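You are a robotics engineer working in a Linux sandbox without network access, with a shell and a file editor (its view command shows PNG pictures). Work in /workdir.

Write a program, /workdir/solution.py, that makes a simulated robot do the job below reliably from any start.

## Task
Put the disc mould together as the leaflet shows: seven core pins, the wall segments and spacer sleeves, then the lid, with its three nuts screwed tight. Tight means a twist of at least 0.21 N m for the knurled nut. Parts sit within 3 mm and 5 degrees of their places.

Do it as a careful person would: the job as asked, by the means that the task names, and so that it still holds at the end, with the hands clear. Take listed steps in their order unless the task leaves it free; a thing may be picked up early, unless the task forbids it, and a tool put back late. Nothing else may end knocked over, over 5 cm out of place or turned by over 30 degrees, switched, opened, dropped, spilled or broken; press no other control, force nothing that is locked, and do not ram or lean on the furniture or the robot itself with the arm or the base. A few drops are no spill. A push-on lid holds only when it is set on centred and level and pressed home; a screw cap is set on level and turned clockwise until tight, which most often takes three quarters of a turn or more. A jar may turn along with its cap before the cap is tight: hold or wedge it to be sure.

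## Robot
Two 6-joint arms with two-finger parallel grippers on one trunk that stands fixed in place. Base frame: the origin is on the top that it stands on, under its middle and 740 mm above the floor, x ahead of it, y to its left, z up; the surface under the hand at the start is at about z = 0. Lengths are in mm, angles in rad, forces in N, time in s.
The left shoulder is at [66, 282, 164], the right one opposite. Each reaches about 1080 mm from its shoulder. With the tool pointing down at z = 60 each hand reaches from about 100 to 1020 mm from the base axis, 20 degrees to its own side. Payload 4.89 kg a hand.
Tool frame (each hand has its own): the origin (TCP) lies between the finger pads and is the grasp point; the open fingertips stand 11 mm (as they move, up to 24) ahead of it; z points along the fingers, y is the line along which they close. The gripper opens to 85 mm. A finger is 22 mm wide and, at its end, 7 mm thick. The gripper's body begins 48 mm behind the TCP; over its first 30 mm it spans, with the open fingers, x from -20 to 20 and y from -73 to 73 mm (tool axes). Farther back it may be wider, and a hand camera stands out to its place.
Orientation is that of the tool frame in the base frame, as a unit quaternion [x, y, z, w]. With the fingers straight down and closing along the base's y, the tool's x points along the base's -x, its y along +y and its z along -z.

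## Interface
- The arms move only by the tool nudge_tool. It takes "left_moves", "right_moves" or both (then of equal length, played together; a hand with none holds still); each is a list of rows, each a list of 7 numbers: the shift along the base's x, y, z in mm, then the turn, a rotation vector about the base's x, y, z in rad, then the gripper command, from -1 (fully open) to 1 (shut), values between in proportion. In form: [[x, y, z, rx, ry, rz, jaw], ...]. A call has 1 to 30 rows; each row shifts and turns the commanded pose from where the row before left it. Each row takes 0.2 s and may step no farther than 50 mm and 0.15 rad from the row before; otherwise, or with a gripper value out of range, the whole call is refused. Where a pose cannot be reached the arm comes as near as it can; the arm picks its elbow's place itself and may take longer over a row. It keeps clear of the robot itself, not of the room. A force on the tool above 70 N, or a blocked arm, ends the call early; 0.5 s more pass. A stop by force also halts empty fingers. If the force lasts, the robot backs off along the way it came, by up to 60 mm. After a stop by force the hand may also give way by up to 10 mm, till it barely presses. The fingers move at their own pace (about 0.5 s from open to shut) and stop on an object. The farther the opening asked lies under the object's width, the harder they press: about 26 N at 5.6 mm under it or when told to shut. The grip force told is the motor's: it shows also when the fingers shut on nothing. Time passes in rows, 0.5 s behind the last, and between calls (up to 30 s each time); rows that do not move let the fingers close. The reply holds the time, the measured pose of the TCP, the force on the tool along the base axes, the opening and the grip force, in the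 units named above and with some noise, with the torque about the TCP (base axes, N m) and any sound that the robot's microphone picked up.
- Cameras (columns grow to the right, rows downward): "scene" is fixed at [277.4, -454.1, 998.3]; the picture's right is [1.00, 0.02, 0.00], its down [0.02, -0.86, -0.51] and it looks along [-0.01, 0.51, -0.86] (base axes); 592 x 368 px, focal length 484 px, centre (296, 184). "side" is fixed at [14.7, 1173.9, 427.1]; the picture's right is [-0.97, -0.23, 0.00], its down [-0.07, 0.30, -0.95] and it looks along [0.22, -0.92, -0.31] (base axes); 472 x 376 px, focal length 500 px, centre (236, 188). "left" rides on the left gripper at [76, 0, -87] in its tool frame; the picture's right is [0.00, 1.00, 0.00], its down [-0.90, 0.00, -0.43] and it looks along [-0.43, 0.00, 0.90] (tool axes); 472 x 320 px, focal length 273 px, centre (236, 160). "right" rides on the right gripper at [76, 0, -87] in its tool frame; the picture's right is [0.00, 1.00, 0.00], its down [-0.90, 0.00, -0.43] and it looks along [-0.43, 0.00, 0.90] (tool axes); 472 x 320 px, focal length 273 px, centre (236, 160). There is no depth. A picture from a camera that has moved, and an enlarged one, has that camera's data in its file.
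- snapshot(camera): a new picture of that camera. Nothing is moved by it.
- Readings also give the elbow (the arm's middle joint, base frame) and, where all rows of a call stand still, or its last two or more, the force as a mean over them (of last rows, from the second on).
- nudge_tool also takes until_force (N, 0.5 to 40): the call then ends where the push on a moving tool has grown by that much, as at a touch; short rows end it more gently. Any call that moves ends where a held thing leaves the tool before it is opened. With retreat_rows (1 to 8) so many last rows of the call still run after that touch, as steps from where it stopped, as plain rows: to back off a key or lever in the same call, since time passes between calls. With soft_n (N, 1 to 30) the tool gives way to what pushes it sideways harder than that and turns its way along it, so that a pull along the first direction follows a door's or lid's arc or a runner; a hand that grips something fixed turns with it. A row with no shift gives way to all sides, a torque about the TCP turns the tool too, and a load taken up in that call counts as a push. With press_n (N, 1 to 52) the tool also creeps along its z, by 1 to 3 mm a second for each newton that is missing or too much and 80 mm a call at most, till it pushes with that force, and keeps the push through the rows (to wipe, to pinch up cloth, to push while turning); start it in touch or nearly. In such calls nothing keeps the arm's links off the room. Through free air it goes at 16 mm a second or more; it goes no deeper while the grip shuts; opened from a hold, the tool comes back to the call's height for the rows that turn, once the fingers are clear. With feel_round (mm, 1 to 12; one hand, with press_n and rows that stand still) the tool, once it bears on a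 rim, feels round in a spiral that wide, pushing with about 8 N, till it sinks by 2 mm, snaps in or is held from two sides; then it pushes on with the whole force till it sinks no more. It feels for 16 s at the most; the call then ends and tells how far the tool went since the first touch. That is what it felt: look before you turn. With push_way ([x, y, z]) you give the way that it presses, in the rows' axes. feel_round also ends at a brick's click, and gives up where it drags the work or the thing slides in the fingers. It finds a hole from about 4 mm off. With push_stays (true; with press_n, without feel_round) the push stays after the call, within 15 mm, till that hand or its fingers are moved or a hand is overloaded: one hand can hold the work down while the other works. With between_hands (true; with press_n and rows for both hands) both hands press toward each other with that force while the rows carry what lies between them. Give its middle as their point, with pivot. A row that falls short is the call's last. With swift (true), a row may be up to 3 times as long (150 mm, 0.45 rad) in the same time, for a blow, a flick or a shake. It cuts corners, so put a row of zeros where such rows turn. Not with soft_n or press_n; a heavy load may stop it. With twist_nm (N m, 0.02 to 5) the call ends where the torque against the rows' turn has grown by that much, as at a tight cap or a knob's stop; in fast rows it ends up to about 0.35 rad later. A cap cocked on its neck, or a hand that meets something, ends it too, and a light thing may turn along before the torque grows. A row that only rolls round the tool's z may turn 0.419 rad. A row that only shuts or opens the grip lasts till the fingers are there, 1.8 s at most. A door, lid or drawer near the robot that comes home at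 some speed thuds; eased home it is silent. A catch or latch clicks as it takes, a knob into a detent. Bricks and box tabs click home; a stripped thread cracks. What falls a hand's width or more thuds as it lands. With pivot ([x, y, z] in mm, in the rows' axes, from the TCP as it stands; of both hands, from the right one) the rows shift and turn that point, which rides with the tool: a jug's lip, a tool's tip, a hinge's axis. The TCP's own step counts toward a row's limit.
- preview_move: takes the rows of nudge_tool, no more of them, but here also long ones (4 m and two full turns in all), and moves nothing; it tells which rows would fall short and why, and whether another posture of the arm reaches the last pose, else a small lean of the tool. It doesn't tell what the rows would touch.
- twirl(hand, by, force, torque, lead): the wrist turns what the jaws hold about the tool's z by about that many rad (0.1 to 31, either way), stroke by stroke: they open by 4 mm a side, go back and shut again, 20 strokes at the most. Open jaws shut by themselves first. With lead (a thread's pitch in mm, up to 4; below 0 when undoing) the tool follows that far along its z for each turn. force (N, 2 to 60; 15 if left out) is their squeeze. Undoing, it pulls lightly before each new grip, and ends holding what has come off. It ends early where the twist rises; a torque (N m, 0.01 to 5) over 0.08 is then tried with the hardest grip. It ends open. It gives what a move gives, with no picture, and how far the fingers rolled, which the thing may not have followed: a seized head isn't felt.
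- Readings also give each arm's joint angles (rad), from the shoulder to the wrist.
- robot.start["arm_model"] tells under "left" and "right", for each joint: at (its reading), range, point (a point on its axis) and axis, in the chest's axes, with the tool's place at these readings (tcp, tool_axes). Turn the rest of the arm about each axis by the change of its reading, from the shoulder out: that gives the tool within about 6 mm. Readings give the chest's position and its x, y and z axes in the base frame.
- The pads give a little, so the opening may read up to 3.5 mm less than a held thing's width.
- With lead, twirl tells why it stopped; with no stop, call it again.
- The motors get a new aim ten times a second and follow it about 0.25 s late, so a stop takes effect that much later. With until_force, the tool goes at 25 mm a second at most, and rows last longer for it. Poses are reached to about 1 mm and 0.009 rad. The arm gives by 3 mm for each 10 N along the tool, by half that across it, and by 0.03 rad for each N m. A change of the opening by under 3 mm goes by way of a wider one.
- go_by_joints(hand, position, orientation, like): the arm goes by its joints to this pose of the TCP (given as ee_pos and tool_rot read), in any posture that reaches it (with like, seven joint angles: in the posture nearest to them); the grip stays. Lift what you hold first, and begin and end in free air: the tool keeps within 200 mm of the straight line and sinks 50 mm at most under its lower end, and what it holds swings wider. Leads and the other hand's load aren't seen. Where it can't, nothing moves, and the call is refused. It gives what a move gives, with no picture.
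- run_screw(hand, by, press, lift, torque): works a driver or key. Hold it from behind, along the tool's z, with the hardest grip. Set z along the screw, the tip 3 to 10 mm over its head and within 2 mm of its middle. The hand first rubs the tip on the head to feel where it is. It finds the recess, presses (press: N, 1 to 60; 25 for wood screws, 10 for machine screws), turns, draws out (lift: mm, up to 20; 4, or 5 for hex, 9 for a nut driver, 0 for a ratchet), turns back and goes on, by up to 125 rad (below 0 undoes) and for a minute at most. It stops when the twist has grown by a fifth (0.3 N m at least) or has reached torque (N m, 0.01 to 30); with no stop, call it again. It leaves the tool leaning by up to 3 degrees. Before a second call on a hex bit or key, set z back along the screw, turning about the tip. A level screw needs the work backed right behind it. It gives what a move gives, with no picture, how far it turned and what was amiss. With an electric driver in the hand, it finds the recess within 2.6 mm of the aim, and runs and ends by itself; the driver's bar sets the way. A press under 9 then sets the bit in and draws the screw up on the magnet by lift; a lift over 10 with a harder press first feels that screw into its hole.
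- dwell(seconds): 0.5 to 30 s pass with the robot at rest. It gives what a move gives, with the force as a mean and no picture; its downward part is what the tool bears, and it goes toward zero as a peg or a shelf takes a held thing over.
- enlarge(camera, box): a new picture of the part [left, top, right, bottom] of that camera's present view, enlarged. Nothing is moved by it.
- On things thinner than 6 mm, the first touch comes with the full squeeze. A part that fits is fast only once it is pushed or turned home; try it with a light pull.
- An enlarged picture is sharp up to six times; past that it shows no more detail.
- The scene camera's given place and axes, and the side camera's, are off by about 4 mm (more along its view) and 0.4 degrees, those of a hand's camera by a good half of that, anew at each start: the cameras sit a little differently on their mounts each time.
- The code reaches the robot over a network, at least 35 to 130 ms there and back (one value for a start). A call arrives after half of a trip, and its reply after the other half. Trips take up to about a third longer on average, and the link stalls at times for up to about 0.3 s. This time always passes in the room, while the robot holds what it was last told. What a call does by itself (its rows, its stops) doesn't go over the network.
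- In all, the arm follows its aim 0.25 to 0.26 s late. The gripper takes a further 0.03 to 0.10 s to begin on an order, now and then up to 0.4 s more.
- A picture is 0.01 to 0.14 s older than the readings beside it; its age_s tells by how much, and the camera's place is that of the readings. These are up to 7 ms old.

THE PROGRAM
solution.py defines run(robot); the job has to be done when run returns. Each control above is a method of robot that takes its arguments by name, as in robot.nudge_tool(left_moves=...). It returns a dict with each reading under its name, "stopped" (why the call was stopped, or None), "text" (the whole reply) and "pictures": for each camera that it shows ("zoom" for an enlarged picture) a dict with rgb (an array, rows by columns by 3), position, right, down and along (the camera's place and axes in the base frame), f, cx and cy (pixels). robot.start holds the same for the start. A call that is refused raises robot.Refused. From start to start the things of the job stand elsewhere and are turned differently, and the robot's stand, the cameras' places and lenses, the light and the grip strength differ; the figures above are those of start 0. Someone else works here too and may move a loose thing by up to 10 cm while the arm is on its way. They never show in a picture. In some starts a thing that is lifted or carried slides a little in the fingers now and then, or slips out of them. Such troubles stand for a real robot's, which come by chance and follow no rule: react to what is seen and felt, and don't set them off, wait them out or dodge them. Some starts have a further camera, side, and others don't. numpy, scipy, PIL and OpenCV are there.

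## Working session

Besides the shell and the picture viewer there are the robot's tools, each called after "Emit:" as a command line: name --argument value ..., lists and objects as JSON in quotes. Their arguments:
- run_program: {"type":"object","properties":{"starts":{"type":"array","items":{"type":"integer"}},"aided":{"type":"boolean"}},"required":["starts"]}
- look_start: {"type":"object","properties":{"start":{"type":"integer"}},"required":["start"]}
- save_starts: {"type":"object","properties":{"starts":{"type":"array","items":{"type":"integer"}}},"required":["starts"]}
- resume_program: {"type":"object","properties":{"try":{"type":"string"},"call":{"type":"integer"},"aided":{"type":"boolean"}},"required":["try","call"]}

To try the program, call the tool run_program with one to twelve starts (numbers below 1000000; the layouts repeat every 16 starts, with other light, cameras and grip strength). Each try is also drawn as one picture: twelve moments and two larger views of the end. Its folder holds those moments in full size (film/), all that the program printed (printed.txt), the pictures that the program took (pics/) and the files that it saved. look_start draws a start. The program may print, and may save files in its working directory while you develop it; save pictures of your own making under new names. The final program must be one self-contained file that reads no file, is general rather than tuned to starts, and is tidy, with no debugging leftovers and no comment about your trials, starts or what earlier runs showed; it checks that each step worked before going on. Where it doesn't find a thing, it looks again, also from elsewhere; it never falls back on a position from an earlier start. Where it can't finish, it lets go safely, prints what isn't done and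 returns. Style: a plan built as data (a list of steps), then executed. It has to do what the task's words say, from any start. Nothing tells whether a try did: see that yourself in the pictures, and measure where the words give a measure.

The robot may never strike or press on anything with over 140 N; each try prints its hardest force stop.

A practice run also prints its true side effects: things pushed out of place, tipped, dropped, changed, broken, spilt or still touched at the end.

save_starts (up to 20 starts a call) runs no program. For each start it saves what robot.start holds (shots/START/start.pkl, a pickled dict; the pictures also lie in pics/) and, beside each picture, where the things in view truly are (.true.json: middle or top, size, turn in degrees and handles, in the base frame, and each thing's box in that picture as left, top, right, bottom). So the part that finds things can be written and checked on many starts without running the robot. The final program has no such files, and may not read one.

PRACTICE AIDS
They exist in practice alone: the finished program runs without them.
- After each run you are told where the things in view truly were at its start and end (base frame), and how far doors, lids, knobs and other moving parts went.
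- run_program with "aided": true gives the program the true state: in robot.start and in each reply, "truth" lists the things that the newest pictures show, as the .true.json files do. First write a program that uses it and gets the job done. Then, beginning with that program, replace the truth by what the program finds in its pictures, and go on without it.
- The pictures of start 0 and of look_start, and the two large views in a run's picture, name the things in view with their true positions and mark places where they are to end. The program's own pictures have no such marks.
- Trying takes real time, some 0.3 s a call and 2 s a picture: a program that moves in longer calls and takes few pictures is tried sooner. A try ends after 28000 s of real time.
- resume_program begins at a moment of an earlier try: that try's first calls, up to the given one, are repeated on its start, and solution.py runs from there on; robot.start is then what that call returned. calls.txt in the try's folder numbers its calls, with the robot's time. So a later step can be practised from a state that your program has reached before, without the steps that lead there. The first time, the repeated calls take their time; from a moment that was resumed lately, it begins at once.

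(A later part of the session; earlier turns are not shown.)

```bash
cd /workdir && cat src/25_view.py src/30_arm.py
```

```text
# ---------------------------------------------------------------- pictures

FAINT_EDGE = 0.05
BENCH_COLOUR = np.float32([88, 112, 86])
BALL = 1.06 * unit(np.delete(grid(*[(-1.0, 0.0, 1.0)] * 3), 13, axis=0))


def camera_pose(picture):
    axes = np.array([picture["right"], picture["down"], picture["along"]], float).T
    return pose(picture["position"], Rotation.from_matrix(axes).as_matrix())


@dataclass(eq=False)
class View:
    """A picture, its camera's pose, and where the robot stood when it was taken."""
    picture: dict
    camera: np.ndarray
    tool: np.ndarray = None
    opening: float = FULL_OPENING
    robot: list = ()

    @property
    def size(self):
        return np.array(self.picture["rgb"].shape[1::-1])

    @cached_property
    def lens(self):
        f, cx, cy = (self.picture[key] for key in ("f", "cx", "cy"))
        return np.array([[f, 0, cx - 0.5], [0, f, cy - 0.5], [0, 0, 1]])

    def project(self, points, camera=None):
        """Column and row of points; those behind the camera land far outside the picture."""
        local = apply(inverse(self.camera if camera is None else camera), points)
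        return self.lens[:2, 2] + self.lens[0, 0] * local[..., :2] / np.maximum(local[..., 2:], 1e-3)

    def on_level(self, pixels, height):
        """Where the rays through these pixels meet a level plane."""
        offset = (pixels - self.lens[:2, 2]) / self.lens[0, 0]
        rays = np.concatenate([offset, np.ones_like(offset[..., :1])], -1) @ self.camera[:3, :3].T
        return self.camera[:3, 3] + rays * (height - self.camera[2, 3]) / np.minimum(rays[..., 2:], -1e-6)

    def box_around(self, points):
        """A box of the picture's own proportions that holds the points, for enlarging."""
        pixels = np.clip(self.project(points), 0, self.size)
        low, high = pixels.min(0), pixels.max(0)
        extent = np.round(self.size * np.clip(((high - low + 6) / self.size).max(), 1 / 6, 1))
        corner = np.round(np.clip((low + high - extent) / 2, 0, self.size - extent))
        return [int(value) for value in np.r_[corner, corner + extent]]

    def shows(self, points, margin=2):
        pixels = self.project(points)
        return ((pixels > margin) & (pixels < self.size - 1 - margin)).all(-1)

    def cover(self, mask, spheres):
        """Mark the convex hull of these spheres in a mask."""
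        points = (spheres[:, None, :3] + spheres[:, None, 3:] * BALL).reshape(-1, 3)
        points = points[apply(inverse(self.camera), points)[:, 2] > 10]
        if len(points) > 2:
            cv2.fillConvexPoly(mask, cv2.convexHull(np.clip(self.project(points), -3e4, 3e4).astype(np.int32)), 1)

    @cached_property
    def robot_mask(self):
        """The pixels that the robot itself may fill."""
        mask = np.zeros(self.size[::-1], np.uint8)
        hand = hand_spheres(round(self.opening))
        for side in (-1, 1):
            finger = hand[(side * hand[:, 1] > 0) & (hand[:, 2] > -60)]
            for piece in (finger[finger[:, 3] < 6], finger[finger[:, 3] > 2]):
                self.cover(mask, apply_to_spheres(self.tool, piece + (0, 0, 0, 1)))
        for start, end, radius in self.robot:
            self.cover(mask, spheres_at(np.linspace(start, end, 8), radius + 3))
        return mask

    def things_mask(self, things):
        """The pixels that these things may fill."""
        mask = np.zeros(self.size[::-1], np.uint8)
        for thing in things:
            points, spacing = filling(thing.kind)
            points = apply(thing.pose, points)
            points = points[self.shows(points, 0)]
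            if len(points):
                spots = np.zeros_like(mask)
                spots[tuple(np.round(self.project(points)).astype(int).T[::-1])] = 1
                spread = int(spacing * self.picture["f"] / length(points - self.camera[:3, 3]).min()) + 1
                mask |= cv2.dilate(spots, cv2.getStructuringElement(cv2.MORPH_ELLIPSE, (2 * spread + 1,) * 2))
        return mask

    @cached_property
    def gradients(self):
        """The colour gradient at each pixel, as a tensor (xx, xy, yy)."""
        shade = cv2.GaussianBlur(np.log(np.float32(self.picture["rgb"]) + 25), (0, 0), 0.9)
        dy, dx = np.gradient(shade, axis=(0, 1))
        return np.dstack([(dx * dx).sum(-1), (dx * dy).sum(-1), (dy * dy).sum(-1)])

    @cached_property
    def colours(self):
        """For each colour class, how well each pixel fits it, from 0 to 1."""
        rgb = np.float32(self.picture["rgb"])
        tint = greenness(rgb)
        gain = BENCH_COLOUR / np.maximum(np.median(rgb[tint >= min(0.6 * np.percentile(tint, 95), tint.max())], axis=0), 1)
        rgb *= gain + (gain[1] - gain) * ramp(rgb.min(-1, keepdims=True), 200, 250)
        red, green, blue = np.moveaxis(rgb, -1, 0)
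        total, light = rgb.sum(-1) + 30, rgb.max(-1)
        bench = ramp(greenness(rgb), 0.012, 0.04)
        warm = ramp((red - blue) / total, 0.05, 0.1) * ramp((red - green) / total, -0.04, -0.015)
        crimson = ramp((red - 1.5 * green) / total, 0.0, 0.08)
        nearby = np.float32(cv2.medianBlur(np.uint8(np.minimum(light, 255)), 45))
        classes = {"bench": bench * (1 - warm), "warm": warm * (1 - crimson), "red": crimson,
                   "pale": (1 - bench) * (1 - warm) * ramp(light, 75, 110),
                   "dark": ramp(light / (nearby + 1), 0.8, 0.55)}
        return {**classes, **{"not " + name: 1 - fit for name, fit in classes.items()}}


def surroundings(kind, T, margin=12):
    """Points that enclose a part with a margin."""
    spheres = apply_to_spheres(T, BULK[kind])
    return (spheres[:, None, :3] + (spheres[:, None, 3:] + margin) * BALL).reshape(-1, 3)


def ramp(value, zero, one):
    return np.clip((value - zero) / (one - zero), 0, 1)


@lru_cache(maxsize=None)
def filling(kind):
    """Points that fill the skin of a solid, and their spacing."""
    solid, extent = SOLIDS[kind]
    spacing = max(3.0, extent / 40)
    marks = np.arange(-extent, extent, spacing)
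    points = grid(marks, marks, marks[marks >= 0])
    return points[np.abs(solid(points)) < 0.6 * spacing], spacing


def greenness(rgb):
    red, green, blue = np.moveaxis(cv2.GaussianBlur(np.float32(rgb), (0, 0), 0.6), -1, 0)
    return (green - np.maximum(red, blue)) / (red + green + blue + 30)


def find_wall(picture):
    """The wall stands where the green bench top ends."""
    view = View(picture, camera_pose(picture))
    green = greenness(picture["rgb"])
    mask = cv2.erode((green > 0.4 * np.percentile(green, 90)).astype(np.uint8), np.ones((3, 3)))
    _, labels, stats, _ = cv2.connectedComponentsWithStats(mask)
    bench = labels == 1 + stats[1:, cv2.CC_STAT_AREA].argmax()
    return np.percentile(view.on_level(np.argwhere(bench)[:, ::-1], 0)[:, 0], 99.7)


# ---------------------------------------------------------------- moving an arm

ROW_SHIFT, ROW_TURN, ROWS_A_CALL = 46.0, 0.138, 30
TRAVEL_GAP = 25.0
BODY_GAP = 7.0                                  # more than the fingers need
OWN_GAP, OTHER_GAP, TRUNK_GAP = 18.0, 22.0, 4.0  # nearer than this the robot refuses to go


def row_size(A, B):
    return max(length(B[:3, 3] - A[:3, 3]) / ROW_SHIFT, length(turn_between(A, B)) / ROW_TURN)


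def eased(leg, pace=1.0):
    """Poses for the rows along leg(share), as runs that each start and end gently."""
    shares = np.linspace(0, 1, 25)
    poses = [leg(share) for share in shares]
    covered = np.cumsum([0] + [row_size(A, B) + 1e-9 for A, B in zip(poses, poses[1:])])
    marks = np.linspace(0, covered[-1], int(covered[-1] / (23 * pace)) + 2)
    runs = []
    for start, end in zip(marks, marks[1:]):
        steps = np.zeros(0)
        while steps.sum() < end - start:
            rank = np.arange(len(steps) + 1)
            steps = np.minimum(0.15 + 0.25 * np.minimum(rank, rank[::-1]), pace)
        reached = start + np.cumsum(steps) * (end - start) / steps.sum()
        runs.append([leg(share) for share in np.interp(reached, covered, shares)])
    return runs


class Arm:
    """One arm with its gripper. `aim` mirrors the robot's commanded pose, `pose` is the measured one."""

    def __init__(self, robot, name, room):
        self.robot, self.name, self.room = robot, name, room
        self.kinematics = Kinematics(robot.start["arm_model"][name]["point"][0], robot.start["chest position"][2])
        self.other = None
        self.held, self.in_hand, self.grip_width = None, None, 0.0
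        self.opening = FULL_OPENING
        self.camera_fix = np.eye(4)
        self.reading_error = np.eye(4)
        self.read(robot.start)
        self.aim = self.pose

    def read(self, reply):
        self.pose = pose(reply[f"{self.name}_ee_pos"], Rotation.from_quat(reply[f"{self.name}_tool_rot"]).as_matrix())
        self.force = np.array(reply[f"{self.name}_contact_force"])
        self.width = reply[f"{self.name}_width"]

    # ---- what is in the way

    def outline(self, T=None):
        """The whole arm as capsules."""
        T = self.aim if T is None else T
        hand = [(apply(T, a), apply(T, b), radius) for a, b, radius in HAND_CAPSULES]
        return self.kinematics.links(T, strict=False) + hand

    def robot_gap(self, T, hand, other_at=None):
        """The free space between this arm and the rest of the robot, beyond what the robot insists on."""
        links = self.kinematics.links(T)
        if links is None:
            return -np.inf
        moving = np.vstack([hand, capsule_spheres(links[2:])])
        return min(own_clearance(links, hand) - OWN_GAP,
                   (to_capsules(moving[:, :3], TRUNK) - moving[:, 3]).min() - TRUNK_GAP,
                   (to_capsules(moving[:, :3], self.other.outline(other_at)) - moving[:, 3]).min() - OTHER_GAP)

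    def room_gap(self, T, opening, room):
        """The free space between the hand and wrist and the room."""
        links = self.kinematics.links(T)
        if links is None:
            return -np.inf
        spheres = np.vstack([apply_to_spheres(T, hand_spheres(opening)), capsule_spheres(links[5:])])
        return (room.gaps(spheres) - BODY_GAP * (spheres[:, 3] > 12)).min()

    def travel_gap(self, T):
        opening = round(max(self.width, self.opening))
        load = apply_to_spheres(T @ self.in_hand, BULK[self.held.kind]) if self.held else np.zeros((0, 4))
        hand = np.vstack([apply_to_spheres(T, hand_spheres(opening)), load])
        return min(self.robot_gap(T, hand), self.room_gap(T, opening, self.room), self.room.gaps(load).min(initial=np.inf))

    # ---- finding a way

    def leg(self, a, b):
        return lambda share: self.kinematics.tool(a + share * (b - a))

    def detours(self, start, goal):
        """Lists of stances to pass through, the plain ones first."""
        def moved(stance, radius=np.inf, height=-np.inf):
            return np.r_[stance[0], min(stance[1], radius), max(stance[2], height), stance[3:]]

        yield []
        for radius in (np.inf, 560, 450):
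            for height in (110, 135, 160, 200, 260, 330, 400):
                yield [moved(start, height=height), moved(goal, height=height)]
                yield [moved(start, radius, height), moved(goal, radius, height)]
        dice = np.random.default_rng(0)
        for _ in range(150):
            ends = [end + dice.normal(size=6) * (0.15, 70, 0, 0.15, 0.15, 0.3) for end in (start, goal)]
            yield [moved(end, dice.uniform(450, 900), dice.uniform(100, 420)) for end in ends]

    def find_way(self, goal):
        """Legs from the aim to the goal that keep clear; near their ends they may be as close as the ends are."""
        ends = [(T, self.travel_gap(T) - 2) for T in (self.aim, goal)]
        first, last = self.kinematics.stance(self.aim), self.kinematics.stance(goal)

        def clear(T):
            return self.travel_gap(T) >= min([TRAVEL_GAP] + [gap + 5 * row_size(T, end) for end, gap in ends])

        refusals = 0
        for stances in self.detours(first, last) if ends[1][1] > -5 else ():
            stances = [first, *stances, last]
            legs = [self.leg(a, b) for a, b in zip(stances, stances[1:]) if np.abs(a - b).max() > 1e-6]
            poses = [leg(share) for leg in legs for share in np.linspace(0, 1, int(2.5 * row_size(leg(0), leg(1))) + 3)]
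            if all(clear(T) for offset in (4, 0, 2, 6, 1, 3, 5, 7) for T in poses[offset::8]):
                if not poses or self.reaches(poses[::-(len(poses) // 25 + 1)][::-1]):
                    return legs
                refusals += 1
                if refusals > 3:
                    break
        raise NoWay(f"no clear way for the {self.name} arm")

    def rows(self, poses):
        jaw = 1 - 2 * self.opening / FULL_OPENING
        return {f"{self.name}_moves": [[*map(float, np.r_[B[:3, 3] - A[:3, 3], turn_between(A, B)]), jaw]
                                       for A, B in zip([self.aim, *poses], poses)]}

    def reaches(self, poses):
        """Ask the robot whether it can go through these poses."""
        return "fall short" not in self.robot.preview_move(**self.rows(poses))["text"]

    # ---- moving

    def send(self, poses, **options):
        """Run one call through these poses; True if a touch that was asked for ended it."""
        reply = self.robot.nudge_tool(**self.rows(poses), **options)
        self.read(reply)
        stopped = reply["stopped"] or ""
        self.aim = self.pose if stopped or "press_n" in options else poses[-1]
        touched = "as much as was asked" in stopped or "feel_round" in options
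        if self.held and ("left the tool" in stopped or self.width < self.grip_width - 6):
            part, self.held = self.held, None
            part.pose = shifted(part.pose, (self.pose[:3, 3] - part.middle) * (1, 1, 0))
            raise Lost(part, f"slipped out of the {self.name} hand")
        if stopped and not touched and "left the tool" not in stopped:
            raise Trouble(f"the {self.name} arm was stopped: {stopped}")
        return touched

    def follow(self, legs, pace=1.0):
        poses = []
        for run in (run for leg in legs for run in eased(leg, pace)):
            if len(poses) + len(run) > ROWS_A_CALL:
                self.send(poses)
                poses = []
            poses = poses + run
        if poses:
            self.send(poses)
        if length(self.pose[:3, 3] - self.aim[:3, 3]) > 8 or length(turn_between(self.pose, self.aim)) > 0.06:
            raise Trouble(f"the {self.name} arm fell short")

    def travel(self, goal):
        self.follow(self.find_way(goal))

    def slide(self, goal, pace=0.5):
        """Go in a straight line."""
        start = self.aim
        self.follow([lambda share: between(start, goal, share)], pace)

    def slide_to_first(self, goals, pace=0.5):
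        """Go in a straight line to the first of these poses that is free and in reach, if any is."""
        for goal in goals:
            if self.travel_gap(goal) > 0 and self.reaches([between(self.aim, goal, 0.5), goal]):
                self.slide(goal, pace)
                return True
        return False

    @property
    def tool(self):
        """The tool's measured pose, in the terms of the last picture."""
        return inverse(self.reading_error) @ self.pose

    def corrected(self, T):
        """The aim that should bring the tool to a nearby pose T, given how far it is off its aim now."""
        return self.aim @ inverse(self.tool) @ T

    def creep(self, goal, force, step=5.0):
        """Go slowly in a straight line; True if a touch ended it."""
        count = int(np.clip(np.ceil(length(goal[:3, 3] - self.aim[:3, 3]) / step), 1, ROWS_A_CALL))
        return self.send([between(self.aim, goal, (i + 1) / count) for i in range(count)], until_force=force)

    def feel_in(self, force):
        """Feel round for the opening under the held part, and press the part down into it."""
        self.send([self.aim] * 2, press_n=force, feel_round=5, push_way=[0, 0, -1])

    def set_opening(self, opening):
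        if opening != self.opening:
            self.opening = opening
            self.send([self.aim])

    # ---- looking

    def view(self, points=None):
        """A picture from the hand's camera, enlarged on the given points if there are any."""
        camera = self.robot.start["pictures"][self.name]
        if points is None:
            picture = self.robot.snapshot(camera=self.name)["pictures"][self.name]
        else:
            whole = View(camera, self.pose @ CAMERA_MOUNT @ self.camera_fix)
            picture = self.robot.enlarge(camera=self.name, box=whole.box_around(points))["pictures"]["zoom"]
        tool = camera_pose(picture) @ inverse(CAMERA_MOUNT)
        self.reading_error = self.pose @ inverse(tool)
        return View(picture, camera_pose(picture) @ self.camera_fix, tool, self.width,
                    self.outline()[:-len(HAND_CAPSULES)] + self.other.outline() + TRUNK)

    def viewpoint(self, target, distance, roll, lean=0.0, off_axis=25 * DEG):
        """A pose from which the camera sees a point, `off_axis` from the fingers' direction."""
        bearing = self.kinematics.stance(pose(target, tool_down()))[0]
        axes = tool_down(bearing - roll, lean)
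        ahead = CAMERA_MOUNT[:3, 3] + distance * np.array([-np.sin(off_axis), 0, np.cos(off_axis)])
        return pose(target - axes @ ahead, axes)
```

```bash
cd /workdir && cat src/40_find.py src/50_fit.py src/60_grasp.py
```

```text
# ---------------------------------------------------------------- finding things on the bench

CELL = 3.0
MAP_XS, MAP_YS = np.arange(-120, 840, CELL), np.arange(-960, 960, CELL)
INSIDE = (-np.inf, 0)


def to_bolts(p):
    return np.min([to_cylinder(p, 6, 0, BOLT_TOP, polar(BOLT_PITCH, a + 60 * DEG)) for a in STUD_ANGLES], axis=0)


def to_leaflet_foot(p):
    return to_box(p, (0, -LEAFLET_HALF_WIDTH, 0), (25, LEAFLET_HALF_WIDTH, 9))


def to_leaflet_front(p):
    return np.maximum(to_leaflet_foot(p) - 20, p[..., 0] - 15) * (to_leaflet_foot(p) > 2)


@dataclass(eq=False)
class Look:
    """How a thing looks from above. Each layer names a colour, a height, a solid, and the
    range of distances from that solid's section at that height where the colour is expected."""
    kind: str
    layers: list
    yaws: tuple = (0.0,)
    rest: np.ndarray = field(default_factory=pose)


def degrees(stop, step):
    return np.arange(0, stop, step) * DEG


LOOKS = [
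    Look("leaflet", [("pale", 3, to_leaflet_foot, INSIDE), ("bench", 1, to_leaflet_front, INSIDE)],
         degrees(91, 2) - 45 * DEG),
    Look("mould", [("pale", DISC_TOP, to_mould, INSIDE), ("not bench", PLATE_TOP, to_mould, INSIDE),
                   ("bench", PLATE_TOP, to_mould, (3, 15)), ("pale", BOLT_TOP, to_bolts, INSIDE)], degrees(120, 3)),
    Look("rack", [("warm", RACK_TOP, to_rack, INSIDE), ("not warm", RACK_TOP, to_rack, (2, 10)),
                  ("bench", RACK_TOP, to_rack, (10, 25))], degrees(180, 2)),
    Look("lid", [("red", KNOB_TOP, to_lid, INSIDE), ("pale", LID_THICK, to_lid, INSIDE),
                 ("bench", LID_THICK, to_lid, (2, 12))], degrees(120, 3)),
    Look("segment", [("pale", WALL_HEIGHT, to_segment, INSIDE), ("not pale", WALL_HEIGHT, to_segment, (3, 12))],
         degrees(360, 3)),
    Look("nut", [("warm", NUT_HEIGHT, to_nut, INSIDE), ("not bench", NUT_HEIGHT, to_nut, INSIDE),
                 ("bench", NUT_HEIGHT, to_nut, (5, 13))]),
    Look("sleeve", [("not bench", 34, to_sleeve, INSIDE), ("dark", 26, to_sleeve, INSIDE), ("dark", 8, to_sleeve, INSIDE),
                    ("not dark", 19, to_sleeve, (7, 15)), ("bench", 19, to_sleeve, (8, 25))]),
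]


SPOT_COLOURS = {"pin": "pale", "sleeve": "dark", "nut": "warm"}


@lru_cache(maxsize=None)
def kernels(look):
    """The cells of each layer of a look, at yaw 0."""
    reach = int(min(SOLIDS[look.kind][1], 230) / CELL) + 8
    marks = np.arange(-reach, reach + 1) * CELL
    result = []
    for _, height, solid, (near, far) in look.layers:
        distance = solid(apply(inverse(look.rest), grid(marks, marks, [height - 0.5])))
        result.append(np.float32((near < distance) & (distance < far)).reshape(len(marks), -1))
    return result


def from_edge(bench, points):
    """How far inside the bench top's edges points lie."""
    return np.minimum(points[..., :2] - bench[0], bench[1] - points[..., :2]).min(-1)


class Maps:
    """What a set of views shows on level planes over the bench, leaving out the robot and known things."""

    def __init__(self, views, known=()):
        self.views = views
        self.free = [np.float32(1 - (view.robot_mask | view.things_mask(known))) for view in views]
        self.layers = {}

    def flatten(self, view, image, height):
        cell_to_base = np.array([[0, CELL, MAP_XS[0]], [CELL, 0, MAP_YS[0]], [0, 0, height], [0, 0, 1]])
        to_camera = inverse(view.camera)[:3] @ cell_to_base
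        flat = cv2.warpPerspective(image, view.lens @ to_camera, (len(MAP_YS), len(MAP_XS)),
                                   flags=cv2.INTER_LINEAR | cv2.WARP_INVERSE_MAP)
        depth = to_camera[2, 0] * np.arange(len(MAP_YS)) + to_camera[2, 1] * np.arange(len(MAP_XS))[:, None]
        return flat * (depth + to_camera[2, 2] > 0)

    def votes(self, colour, height):
        """For each cell of a level: how many views show it in a colour, and how many show it at all."""
        pairs = list(zip(self.views, self.free))
        return (sum(self.flatten(view, np.float32(view.colours[colour]) * free, height) for view, free in pairs),
                sum(self.flatten(view, free, height) for view, free in pairs))

    def layer(self, colour, height):
        if (colour, height) not in self.layers:
            total, count = self.votes(colour, height)
            unseen = 0.5 if colour in ("bench", "not pale", "not warm", "not dark") else 0.1
            self.layers[colour, height] = (total + 0.05 * unseen) / (count + 0.05)
        return self.layers[colour, height]

    def bench(self):
        """The lowest and highest x and y of the bench top."""
        green = cv2.morphologyEx(np.uint8(self.layer("bench", 0) > 0.6), cv2.MORPH_OPEN, np.ones((7, 7)))
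        return np.percentile(np.argwhere(green), [0.1, 99.9], axis=0) * CELL + (MAP_XS[0], MAP_YS[0])

    def scores(self, look):
        """For each cell, the best fit of a look there (0 to 1) and its yaw."""
        shape = (len(MAP_XS), len(MAP_YS))
        spectra = [fft.rfft2(np.float32(self.layer(colour, height))) for colour, height, *_ in look.layers]
        best, best_yaw = np.zeros((2, *shape))
        for yaw in look.yaws:
            score = 1.0
            for spectrum, kernel in zip(spectra, kernels(look)):
                reach = len(kernel) // 2
                kernel = cv2.warpAffine(kernel, cv2.getRotationMatrix2D((reach, reach), yaw / DEG, 1), kernel.shape)
                fit = fft.irfft2(spectrum * np.conj(fft.rfft2(kernel / kernel.sum(), shape)), shape)
                score = score * np.roll(fit, (reach, reach), (0, 1))
            best_yaw[score > best] = yaw
            best = np.maximum(best, score)
        return best ** (1 / len(look.layers)), best_yaw

    def find(self, kind, count, bench):
        """The best separate matches of a kind on the bench, as (score, thing)."""
        found = []
        for look in (look for look in LOOKS if look.kind == kind):
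            score, yaw = self.scores(look)
            for i, j in np.argwhere((score == cv2.dilate(score, np.ones((7, 7)))) & (score > 0.3)):
                thing = Thing(kind, flat_pose(MAP_XS[i], MAP_YS[j], 0, yaw[i, j]) @ look.rest)
                if from_edge(bench, thing.middle) > 22:
                    found.append((score[i, j], thing))
        kept = []
        for score, thing in sorted(found, key=lambda match: -match[0]):
            if len(kept) < count and all(other.distance(thing.middle) > 8 for _, other in kept):
                kept.append((score, thing))
        return kept

    def spots(self, kind, bench):
        """Points over the bench where the views agree on a small patch of a kind's colour, as (score, point)."""
        heights = np.arange(-30, 105, CELL)
        volume = np.dstack([np.float32(total / (count + 0.5)) ** 3
                            for total, count in (self.votes(SPOT_COLOURS[kind], height) for height in heights)])
        score = ndimage.gaussian_filter(volume, 7 / CELL) - 1.5 * ndimage.gaussian_filter(volume, np.array([20, 20, 7]) / CELL)
        peaks = np.argwhere((score == ndimage.maximum_filter(score, 9)) & (score > 0.01))
        points = peaks * CELL + (MAP_XS[0], MAP_YS[0], heights[0])
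        return sorted(((score[tuple(peak)], point) for peak, point in zip(peaks, points)
                       if from_edge(bench, point) > 0 and -15 < point[2] < 90), key=lambda spot: -spot[0])


# ---------------------------------------------------------------- measuring things by their edges

def rim(radius, z, faces, centre=(0, 0, 0), half_arc=np.pi):
    """Edge samples on a circle; `faces` are the (outward, upward) normals of the two faces that meet there.
    Each sample has four rows: its place, the edge's direction and the two normals."""
    count = int(np.clip(radius * half_arc / 1.2, 24, 100 * half_arc / np.pi + 20))
    angles = ((np.arange(count) + 0.5) / count * 2 - 1) * half_arc
    normals = [polar(outward, angles, upward) for outward, upward in faces]
    return np.stack([polar(radius, angles, z) + centre, polar(1, angles + np.pi / 2), *normals], 1)


def straight(start, end, normal, count=12):
    points = np.linspace(start, end, count + 2)[1:-1]
    rows = (points, unit(points[1] - points[0]), normal, normal)
    return np.stack(np.broadcast_arrays(*rows), 1)


TOP, FOOT, MOUTH = ((0, 1), (1, 0)), ((0, -1), (1, 0)), ((0, 1), (0, 1))
LOWER_END, SIDE = ((0, -1), (0, -1)), ((1, 0), (1, 0))
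HOLES = [np.zeros(3), *polar(HOLE_PITCH, HOLE_ANGLES)]
STUDS = list(polar(STUD_PITCH, STUD_ANGLES))
EDGES = {kind: np.concatenate(edges) for kind, edges in {
    "pin": [rim(PIN_FLAT_R, PIN_LENGTH, ((0, 1), (0.9, 0.4))), rim(PIN_FLAT_R, 0, ((0, -1), (0.9, -0.4))),
            rim(PIN_R, PIN_TAPER, SIDE), rim(PIN_R, PIN_LENGTH - PIN_TAPER, SIDE)],
    "sleeve": [rim(SLEEVE_R, SLEEVE_HEIGHT, TOP), rim(SLEEVE_BORE_R, SLEEVE_HEIGHT, MOUTH),
               rim(SLEEVE_R, 0, FOOT), rim(SLEEVE_BORE_R, 0, LOWER_END)],
    "nut": [rim(NUT_R - 0.3, NUT_HEIGHT, TOP), rim(NUT_BORE_R, NUT_HEIGHT, MOUTH), rim(NUT_R - 0.3, NUT_COLLAR_HEIGHT, FOOT),
            rim(NUT_COLLAR_R, 0, FOOT), rim(NUT_BORE_R, 0, LOWER_END)],
    "segment": [*(rim(radius, WALL_HEIGHT, MOUTH, half_arc=WALL_HALF_ARC) for radius in WALL_R),
                *(straight(*polar(np.array(WALL_R), side * WALL_HALF_ARC, WALL_HEIGHT), UP) for side in (-1, 1))],
    "lid": [rim(LID_R, LID_THICK, MOUTH), *(rim(LID_HOLE_R, LID_THICK, MOUTH, hole) for hole in HOLES[1:]),
            *(rim(EAR_HOLE_R, LID_THICK, MOUTH, stud) for stud in STUDS)],
    "mould": [rim(DISC_R, DISC_TOP, MOUTH), *(rim(HOLE_R, DISC_TOP, MOUTH, hole) for hole in HOLES)],
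}.items()}
# A small part's apparent size tells its distance to about this many mm only.
DEPTH_DOUBT = {"pin": 3.0, "sleeve": 3.0, "nut": 2.0}
FLANKS = {"pin": (PIN_R, PIN_TAPER, PIN_LENGTH - PIN_TAPER), "sleeve": (SLEEVE_R, 0, SLEEVE_HEIGHT),
          "nut": (NUT_R, NUT_COLLAR_HEIGHT, NUT_HEIGHT)}


def visible_edges(view, kind, T, room):
    """The places and directions, in a thing's own frame, of the edge samples that a view can show."""
    eye = apply(inverse(T), view.camera[:3, 3])
    edges = EDGES[kind]
    if kind in FLANKS:
        radius, foot, top = FLANKS[kind]
        aside = np.arccos(min(radius / np.hypot(*eye[:2]), 1))
        count = int((top - foot) * length(unit(eye)[:2]) / 1.2) + 2
        for angle in np.arctan2(eye[1], eye[0]) + np.array([-aside, aside]):
            edges = np.concatenate([edges, straight(*polar(radius, angle, np.array([foot, top])), unit(eye), count)])
    sight = unit(eye - edges[:, 0])
    facing = np.einsum("ijk,ik->ij", edges[:, 2:], sight).max(1) > 0.05
    on_rays = (edges[:, None, 0] + np.arange(5, 75, 3)[:, None] * sight[:, None]).reshape(-1, 3)
    blocked = np.minimum(SOLIDS[kind][0](on_rays) + 1, room.to_things(apply(T, on_rays), horizon=5))
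    points = apply(T, edges[:, 0])
    shown = facing & (blocked.reshape(len(edges), -1).min(1) > 0.3) & view.shows(points, 4)
    columns, rows = np.round(view.project(points[shown])).astype(int).T
    shown[shown] = view.robot_mask[rows, columns] == 0
    return edges[shown, 0], edges[shown, 1]


def sample(image, pixels):
    return cv2.remap(image, np.float32(pixels), None, cv2.INTER_LINEAR)


@lru_cache(maxsize=16)
def edge_map(view, blur):
    """The gradient tensor with all clear edges made equally strong, and blurred."""
    strength = view.gradients[..., :1] + view.gradients[..., 2:] + FAINT_EDGE ** 2
    return cv2.GaussianBlur(view.gradients / strength, (0, 0), blur)


def across(tensor, normals):
    """The part of a gradient tensor (xx, xy, yy) that lies along the given directions."""
    x, y = normals[..., 0], normals[..., 1]
    return tensor[..., 0] * x * x + 2 * tensor[..., 1] * x * y + tensor[..., 2] * y * y


class EdgeFit:
    """Fits a thing's edges to pictures. relative(view, change) gives the thing's pose in the camera's
    frame for a list of changes; `spread` is how large each change is expected to be."""

    def __init__(self, kind, views, room, relative, spread):
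        self.kind, self.views, self.room, self.relative = kind, views, room, relative
        self.spread = np.array(spread, float)
        self.change = np.zeros(len(spread))
        self.promise = self.support = 0.0

    def samples(self, view):
        """Visible edge samples with their pixels, their normals in the picture and their pixels per mm."""
        T = view.camera @ self.relative(view, self.change)
        points, directions = visible_edges(view, self.kind, T, self.room)
        pixels = view.project(apply(T, points))
        along = unit(view.project(apply(T, points + 0.1 * directions)) - pixels)
        return points, pixels, along[:, ::-1] * (1, -1), view.lens[0, 0] / length(apply(T, points) - view.camera[:3, 3])

    def search(self, ranges, blur=0.4):
        """Try every combination of the given values of the changes; edges count up to about `blur` mm off."""
        changes = np.stack(np.meshgrid(*ranges), -1).reshape(-1, len(ranges))
        score = np.zeros(len(changes))
        for view in self.views:
            points, _, normals, scale = self.samples(view)
            if len(points) >= 10:
                base, *nudged = [apply(self.relative(view, self.change + step), points)
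                                 for step in (0, *np.eye(len(ranges)) / 1e3)]
                local = np.float32(base) + np.tensordot(np.float32(changes), np.float32((nudged - base) * 1e3), 1)
                pixels = np.float32(view.lens[:2, 2]) + np.float32(view.lens[0, 0]) * local[..., :2] / local[..., 2:]
                seen, normals = sample(edge_map(view, round(2 * blur * scale.mean() + 0.5) / 2), pixels), np.float32(normals)
                score += (across(seen, normals) - 0.7 * across(seen, normals[:, ::-1] * np.float32((1, -1)))).mean(1)
        unlikely = ((changes / np.maximum(self.spread, 1e-6)) ** 2).sum(1)
        score *= 1 - 0.02 * np.minimum(unlikely, 12)
        self.change, self.promise = self.change + changes[np.argmax(score)], score.max()
        return self

    def match(self, view, reach):
        """For each sample, the likeliest edge within `reach` mm of it, and how clear that edge is."""
        points, pixels, normals, scale = self.samples(view)
        if len(points) == 0:
            return points, pixels, normals, scale, scale
        shares = np.linspace(-1, 1, 41)
        offsets = np.maximum(reach * scale, 1.5)[:, None] * shares
        seen = sample(view.gradients, pixels[:, None] + offsets[..., None] * normals[:, None])
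        strength = np.sqrt(np.maximum(across(seen, normals[:, None]), 0))
        clear = strength ** 2 / (seen[..., 0] + seen[..., 2] + FAINT_EDGE ** 2)
        peaks = (strength > np.roll(strength, 1, 1)) & (strength >= np.roll(strength, -1, 1)) & (np.abs(shares) < 1)
        best = np.arange(len(points)), np.argmax(peaks * clear * strength ** 0.3 * (1 - 0.6 * shares ** 2), 1)
        return points, pixels + offsets[best][:, None] * normals, normals, scale, (peaks * clear)[best]

    def refine(self, reaches=(1.5, 1.0, 0.6, 0.6)):
        for reach in reaches:
            matches = [self.match(view, reach) for view in self.views]

            def misses(change):
                return np.concatenate([
                    ((view.project(points, inverse(self.relative(view, change))) - found) * normals).sum(1) / scale
                    for view, (points, found, normals, scale, _) in zip(self.views, matches)])

            clear = np.concatenate([match[-1] for match in matches])
            if len(clear) < 10:
                return self

            def residuals(scaled):
                miss = misses(scaled * self.spread) / (0.3 * reach)
                return np.r_[np.sign(miss) * np.sqrt(clear * np.log1p(miss ** 2)), scaled]

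            self.change = least_squares(residuals, self.change / np.maximum(self.spread, 1e-6), max_nfev=15).x * self.spread
            self.support = float(np.mean(clear * (np.abs(misses(self.change)) < 0.5)))
        return self


def changed(change):
    """The pose for a shift and a rotation vector."""
    return pose(change[:3], turn(change[3:6]))


def fit_pose(view, kind, T, room, frame, spread, ranges):
    """A thing's pose as a view shows it, and the share of its edges that bear it out.
    The pose may differ from T by the given shifts and turns, taken in `frame`."""
    sight = unit(Thing(kind, T).middle - view.camera[:3, 3])

    def moved(change):
        return frame @ changed(change) @ inverse(frame) @ T

    def relative(_, change):
        return inverse(view.camera) @ shifted(moved(change), change[6] * sight)

    fit = EdgeFit(kind, [view], room, relative, (*spread, DEPTH_DOUBT.get(kind, 0.5)))
    fit.search((*ranges, 0)).refine()
    return moved(fit.change), fit.support


def span(extent, step):
    return np.arange(-round(extent / step), round(extent / step) + 1) * step


def fit_resting(view, thing, room, slack=12.0):
    """Measure a thing that rests near where it was last seen."""
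    turns = thing.kind in ("segment", "lid", "mould") or thing.fallen
    spread = (slack / 2, slack / 2, 0, 0, 0, 3 * DEG * turns)
    ranges = (span(slack, 1), span(slack, 1), 0, 0, 0, span(5 * DEG * turns, DEG))
    return fit_pose(view, thing.kind, thing.pose, room.without(thing), pose(thing.middle), spread, ranges)


def fit_freely(views, kind, point, room):
    """A small part's pose, whichever way it lies at a point, and its support in the views."""
    parts, fits = Room(room.wall, room.all(*BULK)), []

    def result(fit):
        return views[0].camera @ fit.relative(views[0], fit.change)

    def possible(fit, slack):
        """Whether the part is clear of other things; it may stand on a stud or in a hole, or lean in one."""
        part = Thing(kind, result(fit))
        bulk = apply_to_spheres(part.pose, BULK[kind])
        return parts.gaps(bulk).min() > -slack and (not part.fallen or np.sort(room.gaps(bulk))[1] > -slack)

    for tilt in degrees(181 if kind == "nut" else 91, 10):
        for heading in around(max(1, round(30 * np.sin(tilt)))):
            def relative(view, change, tipped=lying_pose(kind, point, heading, tilt) @ pose(MIDDLE[kind])):
                return inverse(view.camera) @ tipped @ changed(change) @ pose(-MIDDLE[kind])

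            fit = EdgeFit(kind, views, Room(np.inf), relative, (20, 20, 40, 0.2, 0.2, 0))
            fits.append(fit.search((span(15, 3), span(15, 3), span(MIDDLE[kind][2] + 6, 3), 0, 0, 0), blur=1.2))
    found = [(None, 0.0)]
    for fit in sorted((fit for fit in fits if possible(fit, 6)), key=lambda fit: -fit.promise)[:10]:
        fit.room = room
        fit.search((*[span(3, 1)] * 3, *[span(7.5 * DEG, 2.5 * DEG)] * 2, 0), blur=0.5)
        if possible(fit.refine((1.5, 1, 1, 0.8)), 3):
            found.append((settled(kind, result(fit)), fit.support))
    return max(found, key=lambda option: option[1])


def fit_camera(views, mould, room):
    """From several views of the bare disc: the error in the camera's mount, the mould's pose, the support."""
    others = room.without(mould)
    singles = [fit_pose(view, "mould", mould.pose, others, mould.pose, (8, 8, 5, 0.01, 0.01, 3 * DEG),
                        (span(16, 1.5), span(16, 1.5), span(8, 4), 0, 0, span(4.5 * DEG, 1.5 * DEG))) for view in views]
    views, poses = zip(*[(view, T) for view, (T, support) in zip(views, singles) if support > 0.45] or [(views[0], mould.pose)])

    def relative(view, change):
        return inverse(view.camera @ changed(change)) @ mould.pose @ flat_pose(change[6], change[7], 0, change[8])

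    fit = EdgeFit("mould", views, others, relative, (4, 4, 4, 0.007, 0.007, 0.007, 10, 10, 0.1))
    points = EDGES["mould"][::10, 0]

    def residuals(scaled):
        gaps = [view.project(points, inverse(relative(view, scaled * fit.spread))) - view.project(apply(T, points))
                for view, T in zip(views, poses)]
        return np.r_[np.ravel(gaps), scaled]

    fit.change = least_squares(residuals, fit.change, loss="soft_l1").x * fit.spread
    fit.refine()
    change = fit.change
    return changed(change), mould.pose @ flat_pose(change[6], change[7], 0, change[8]), fit.support * (len(views) >= 3)


# ---------------------------------------------------------------- choosing grasps

PAD_HALF = 11.0
STANDOFF = 80.0      # the hand looks at a part from this far back
LIFT = 25.0          # a part is lifted straight up by at least this much before it is carried off
LEAST_GAP = 1.0
ENOUGH_GAP = 8.0
RELEASE_SLACK = 4.5
FINGER_LEVEL = {"pin": 33.0, "segment": 18.0, "sleeve": 18.0, "lid": 17.0, "nut": 4.0}
# For a part that leans or lies: where along its axis it may be pinched, and how far under the axis
# the fingertips may reach, each with a cost.
PINCH_STATIONS = {"pin": (36, 27, 18), "sleeve": (24, 18, 12), "nut": (11, 17.5)}
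PINCH_DEPTHS = {"pin": ((9, 0), (4.4, 1)), "sleeve": ((7.5, 0),), "nut": ((11, 0),)}
LEANS = np.array([0, -15, 15, -30, 30, -45, 45, -60]) * DEG
PARKS = [(155 * DEG, 400), (155 * DEG, 620), (105 * DEG, 400), (50 * DEG, 400)]


@dataclass
class Hold:
    """Where the pads take a part: over which point, at which yaw of the tool, down to which level."""
    point: np.ndarray
    yaw: float
    level: float
    width: float
    cost: float = 0.0

    def tool(self, lean):
        axes = tool_down(self.yaw, lean)
        pad = np.r_[self.point[:2], self.level + PAD_HALF * (np.cos(lean) + abs(np.sin(lean)))]
        return pose(pad - (finger_reach(self.width) - PAD_HALF) * axes[:, 2], axes)


@dataclass
class Grasp:
    arm: Arm
    park: tuple
    in_hand: np.ndarray
    width: float
    opening: float
    cost: float

    def tool(self, part_pose):
        return part_pose @ inverse(self.in_hand)


def backed_off(T, distance):
    return shifted(T, -distance * T[:3, 2])


def park_pose(arm, park):
    bearing, radius = park
    return arm.kinematics.tool([-arm.kinematics.side * bearing, radius, 380, 0, 0, 0])


def ease_cost(gap):
    """Nothing for a roomy fit, more for a tight one, endless for none."""
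    return np.inf if gap < 0 else 3 * max(0.0, 1 - gap / ENOUGH_GAP) ** 2


def stands_straight(part):
    return part.kind in SMALL_PARTS and tilt_of(part.pose) < DEG


def holds(part):
    """The ways to take a part."""
    kind, T = part.kind, part.pose
    level, width = T[2, 3] + FINGER_LEVEL[kind], GRIP_WIDTH[kind]
    if kind == "segment":
        return [Hold(apply(T, polar(np.mean(WALL_R), angle)), yaw_of(T) + angle + way, level, width, 3 * abs(angle))
                for angle in np.array([-14, 14, -19, 19, -26, 26]) * DEG for way in (-np.pi / 2, np.pi / 2)]
    if kind == "lid" or stands_straight(part):
        return [Hold(T[:3, 3], yaw, level, width) for yaw in around(24)]
    if tilt_of(T) > 179 * DEG:
        return [Hold(T[:3, 3] + polar(aside, yaw), yaw, part.middle[2] - NUT_HEIGHT / 2 + 1.5, width)
                for yaw in yaw_of(T) + around(12) for aside in (-3.5, 3.5)]
    yaws = heading_of(T) + around(2)
    sideways = [Hold(point, yaw, max(point[2] - depth, 1.5), width, cost)
                for point in apply(T, np.outer(PINCH_STATIONS[kind], UP)) for yaw in yaws for depth, cost in PINCH_DEPTHS[kind]]
    endwise = [Hold(part.middle + polar(aside, yaw), yaw, max(part.middle[2] - 5, 1.5), 2 * MIDDLE[kind][2], 1.0)
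               for yaw in yaws + np.pi / 2 for aside in (0, -7.5, 7.5)]
    return sideways + endwise * bool(abs(T[2, 2]) < 0.1)


def pose_cost(arm, park, room, T, opening, rise):
    """How awkward it is to work at T: to come and go along the fingers, and to rise from there."""
    cost, other_at = 0.0, park_pose(arm.other, park)
    for pose_there in (T, backed_off(T, 25), backed_off(T, STANDOFF), shifted(T, UP * rise)):
        hand = apply_to_spheres(pose_there, hand_spheres(opening))
        gap = min(arm.room_gap(pose_there, opening, room) - LEAST_GAP, arm.robot_gap(pose_there, hand, other_at) / 3)
        cost = max(cost, ease_cost(gap))
        if cost == np.inf:
            break
    return cost + 0.1 * abs(arm.kinematics.stance(T)[5])


def hover_height(goal):
    """How far over its goal a part is brought before it is lowered."""
    return STUD_TOP + 14 - goal[2, 3]


def release_opening(width):
    return round(width + 2 * RELEASE_SLACK)


def variants(kind, goal):
    """The poses of a part that all fill the same place."""
    return [goal @ flat_pose(0, 0, 0, yaw) for yaw in around({"segment": 1, "lid": 3}.get(kind, 24))]


def within_wrist(in_hand, goals):
    """Those goals at which the fingers point down and close about level."""
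    tools = np.reshape(goals, (-1, 4, 4)) @ inverse(in_hand)
    return [goal for goal, T in zip(goals, tools) if T[2, 2] < -0.4 and abs(T[2, 1]) < 0.3]


def best_goal(grasp, room, goals):
    """The handiest of the goals for a part in this grasp, as (cost, goal)."""
    opening = release_opening(grasp.width)
    options = [(pose_cost(grasp.arm, grasp.park, room, grasp.tool(goal), opening, hover_height(goal)), goal)
               for goal in within_wrist(grasp.in_hand, goals)]
    return min([(np.inf, None)] + options, key=lambda option: option[0])


def plan_grasps(arms, active, room, part, goals):
    """The grasps of a part that can also set it down at one of the goals, the handiest first."""
    others = room.without(part)
    for park in PARKS:
        found = []
        for lean, arm in product(LEANS, arms):
            least_cost = (4 if lean < 0 else 6) * abs(lean) * (0.2 if part.fallen else 1)
            if sum(grasp.cost < least_cost + 3 * part.fallen for grasp in found) >= 4:
                break
            setting = None
            for hold in holds(part):
                tool = hold.tool(lean)
                in_hand = inverse(tool) @ part.pose
                if setting == np.inf and stands_straight(part) or not within_wrist(in_hand, goals):
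                    continue
                openings = [round(hold.width + 2 * slack) for slack in (9, RELEASE_SLACK)]
                taking, opening = min((pose_cost(arm, park, room, tool, opening, LIFT) + 0.3 * rank, opening)
                                      for rank, opening in enumerate(openings))
                grasp = Grasp(arm, park, in_hand, hold.width, opening, least_cost + hold.cost + taking + 0.8 * (arm is not active))
                if taking < np.inf and (setting is None or not stands_straight(part)):
                    setting, _ = best_goal(grasp, others, goals)
                if taking < np.inf and setting < np.inf:
                    found.append(replace(grasp, cost=grasp.cost + setting))
        yield from sorted(found, key=lambda grasp: grasp.cost)


def free_spot(arm, room):
    """A roomy point on the bench at a handy distance from an arm."""
    points = grid(np.arange(280, room.wall - 150, 20), np.arange(-700, 701, 20), [20])
    roomy = np.minimum(room.to_things(points, horizon=150), from_edge(room.bench, points) - 100)
    handy = -0.3 * np.abs(length(points - arm.kinematics.foot) - 500) - 0.02 * np.abs(points[:, 1])
    return points[np.argmax(roomy + handy)] * (1, 1, 0)


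def can_stand_up(arms, room, part, standing):
    """Whether a lying part can be taken in a way that turns it upright."""
    return any(pose_cost(arm, PARKS[0], room, hold.tool(lean), round(hold.width + 18), LIFT) < np.inf
               for hold, lean in product(holds(part), LEANS) if within_wrist(inverse(hold.tool(lean)) @ part.pose, standing)
               for arm in arms)


def resting_places(arms, room, kind):
    """Sets of goals on the free bench: first where the part stands, then where it lies ready to be stood up."""
    spots = [free_spot(arm, room) for arm in arms]
    for spot in spots:
        standing = [lying_pose(kind, spot + UP * MIDDLE[kind][2], heading, tilt)
                    for heading in around(12) for tilt in ((0, np.pi) if kind in ("pin", "sleeve") else (0,))]
        yield standing
    for spot in spots if kind in SMALL_PARTS else ():
        lying = [lying_pose(kind, spot + UP * GRIP_WIDTH[kind] / 2, heading, np.pi / 2) for heading in around(12)]
        yield [T @ flat_pose(0, 0, 0, spin) for T in lying if can_stand_up(arms, room, Thing(kind, T), standing)
               for spin in around(12)]
```

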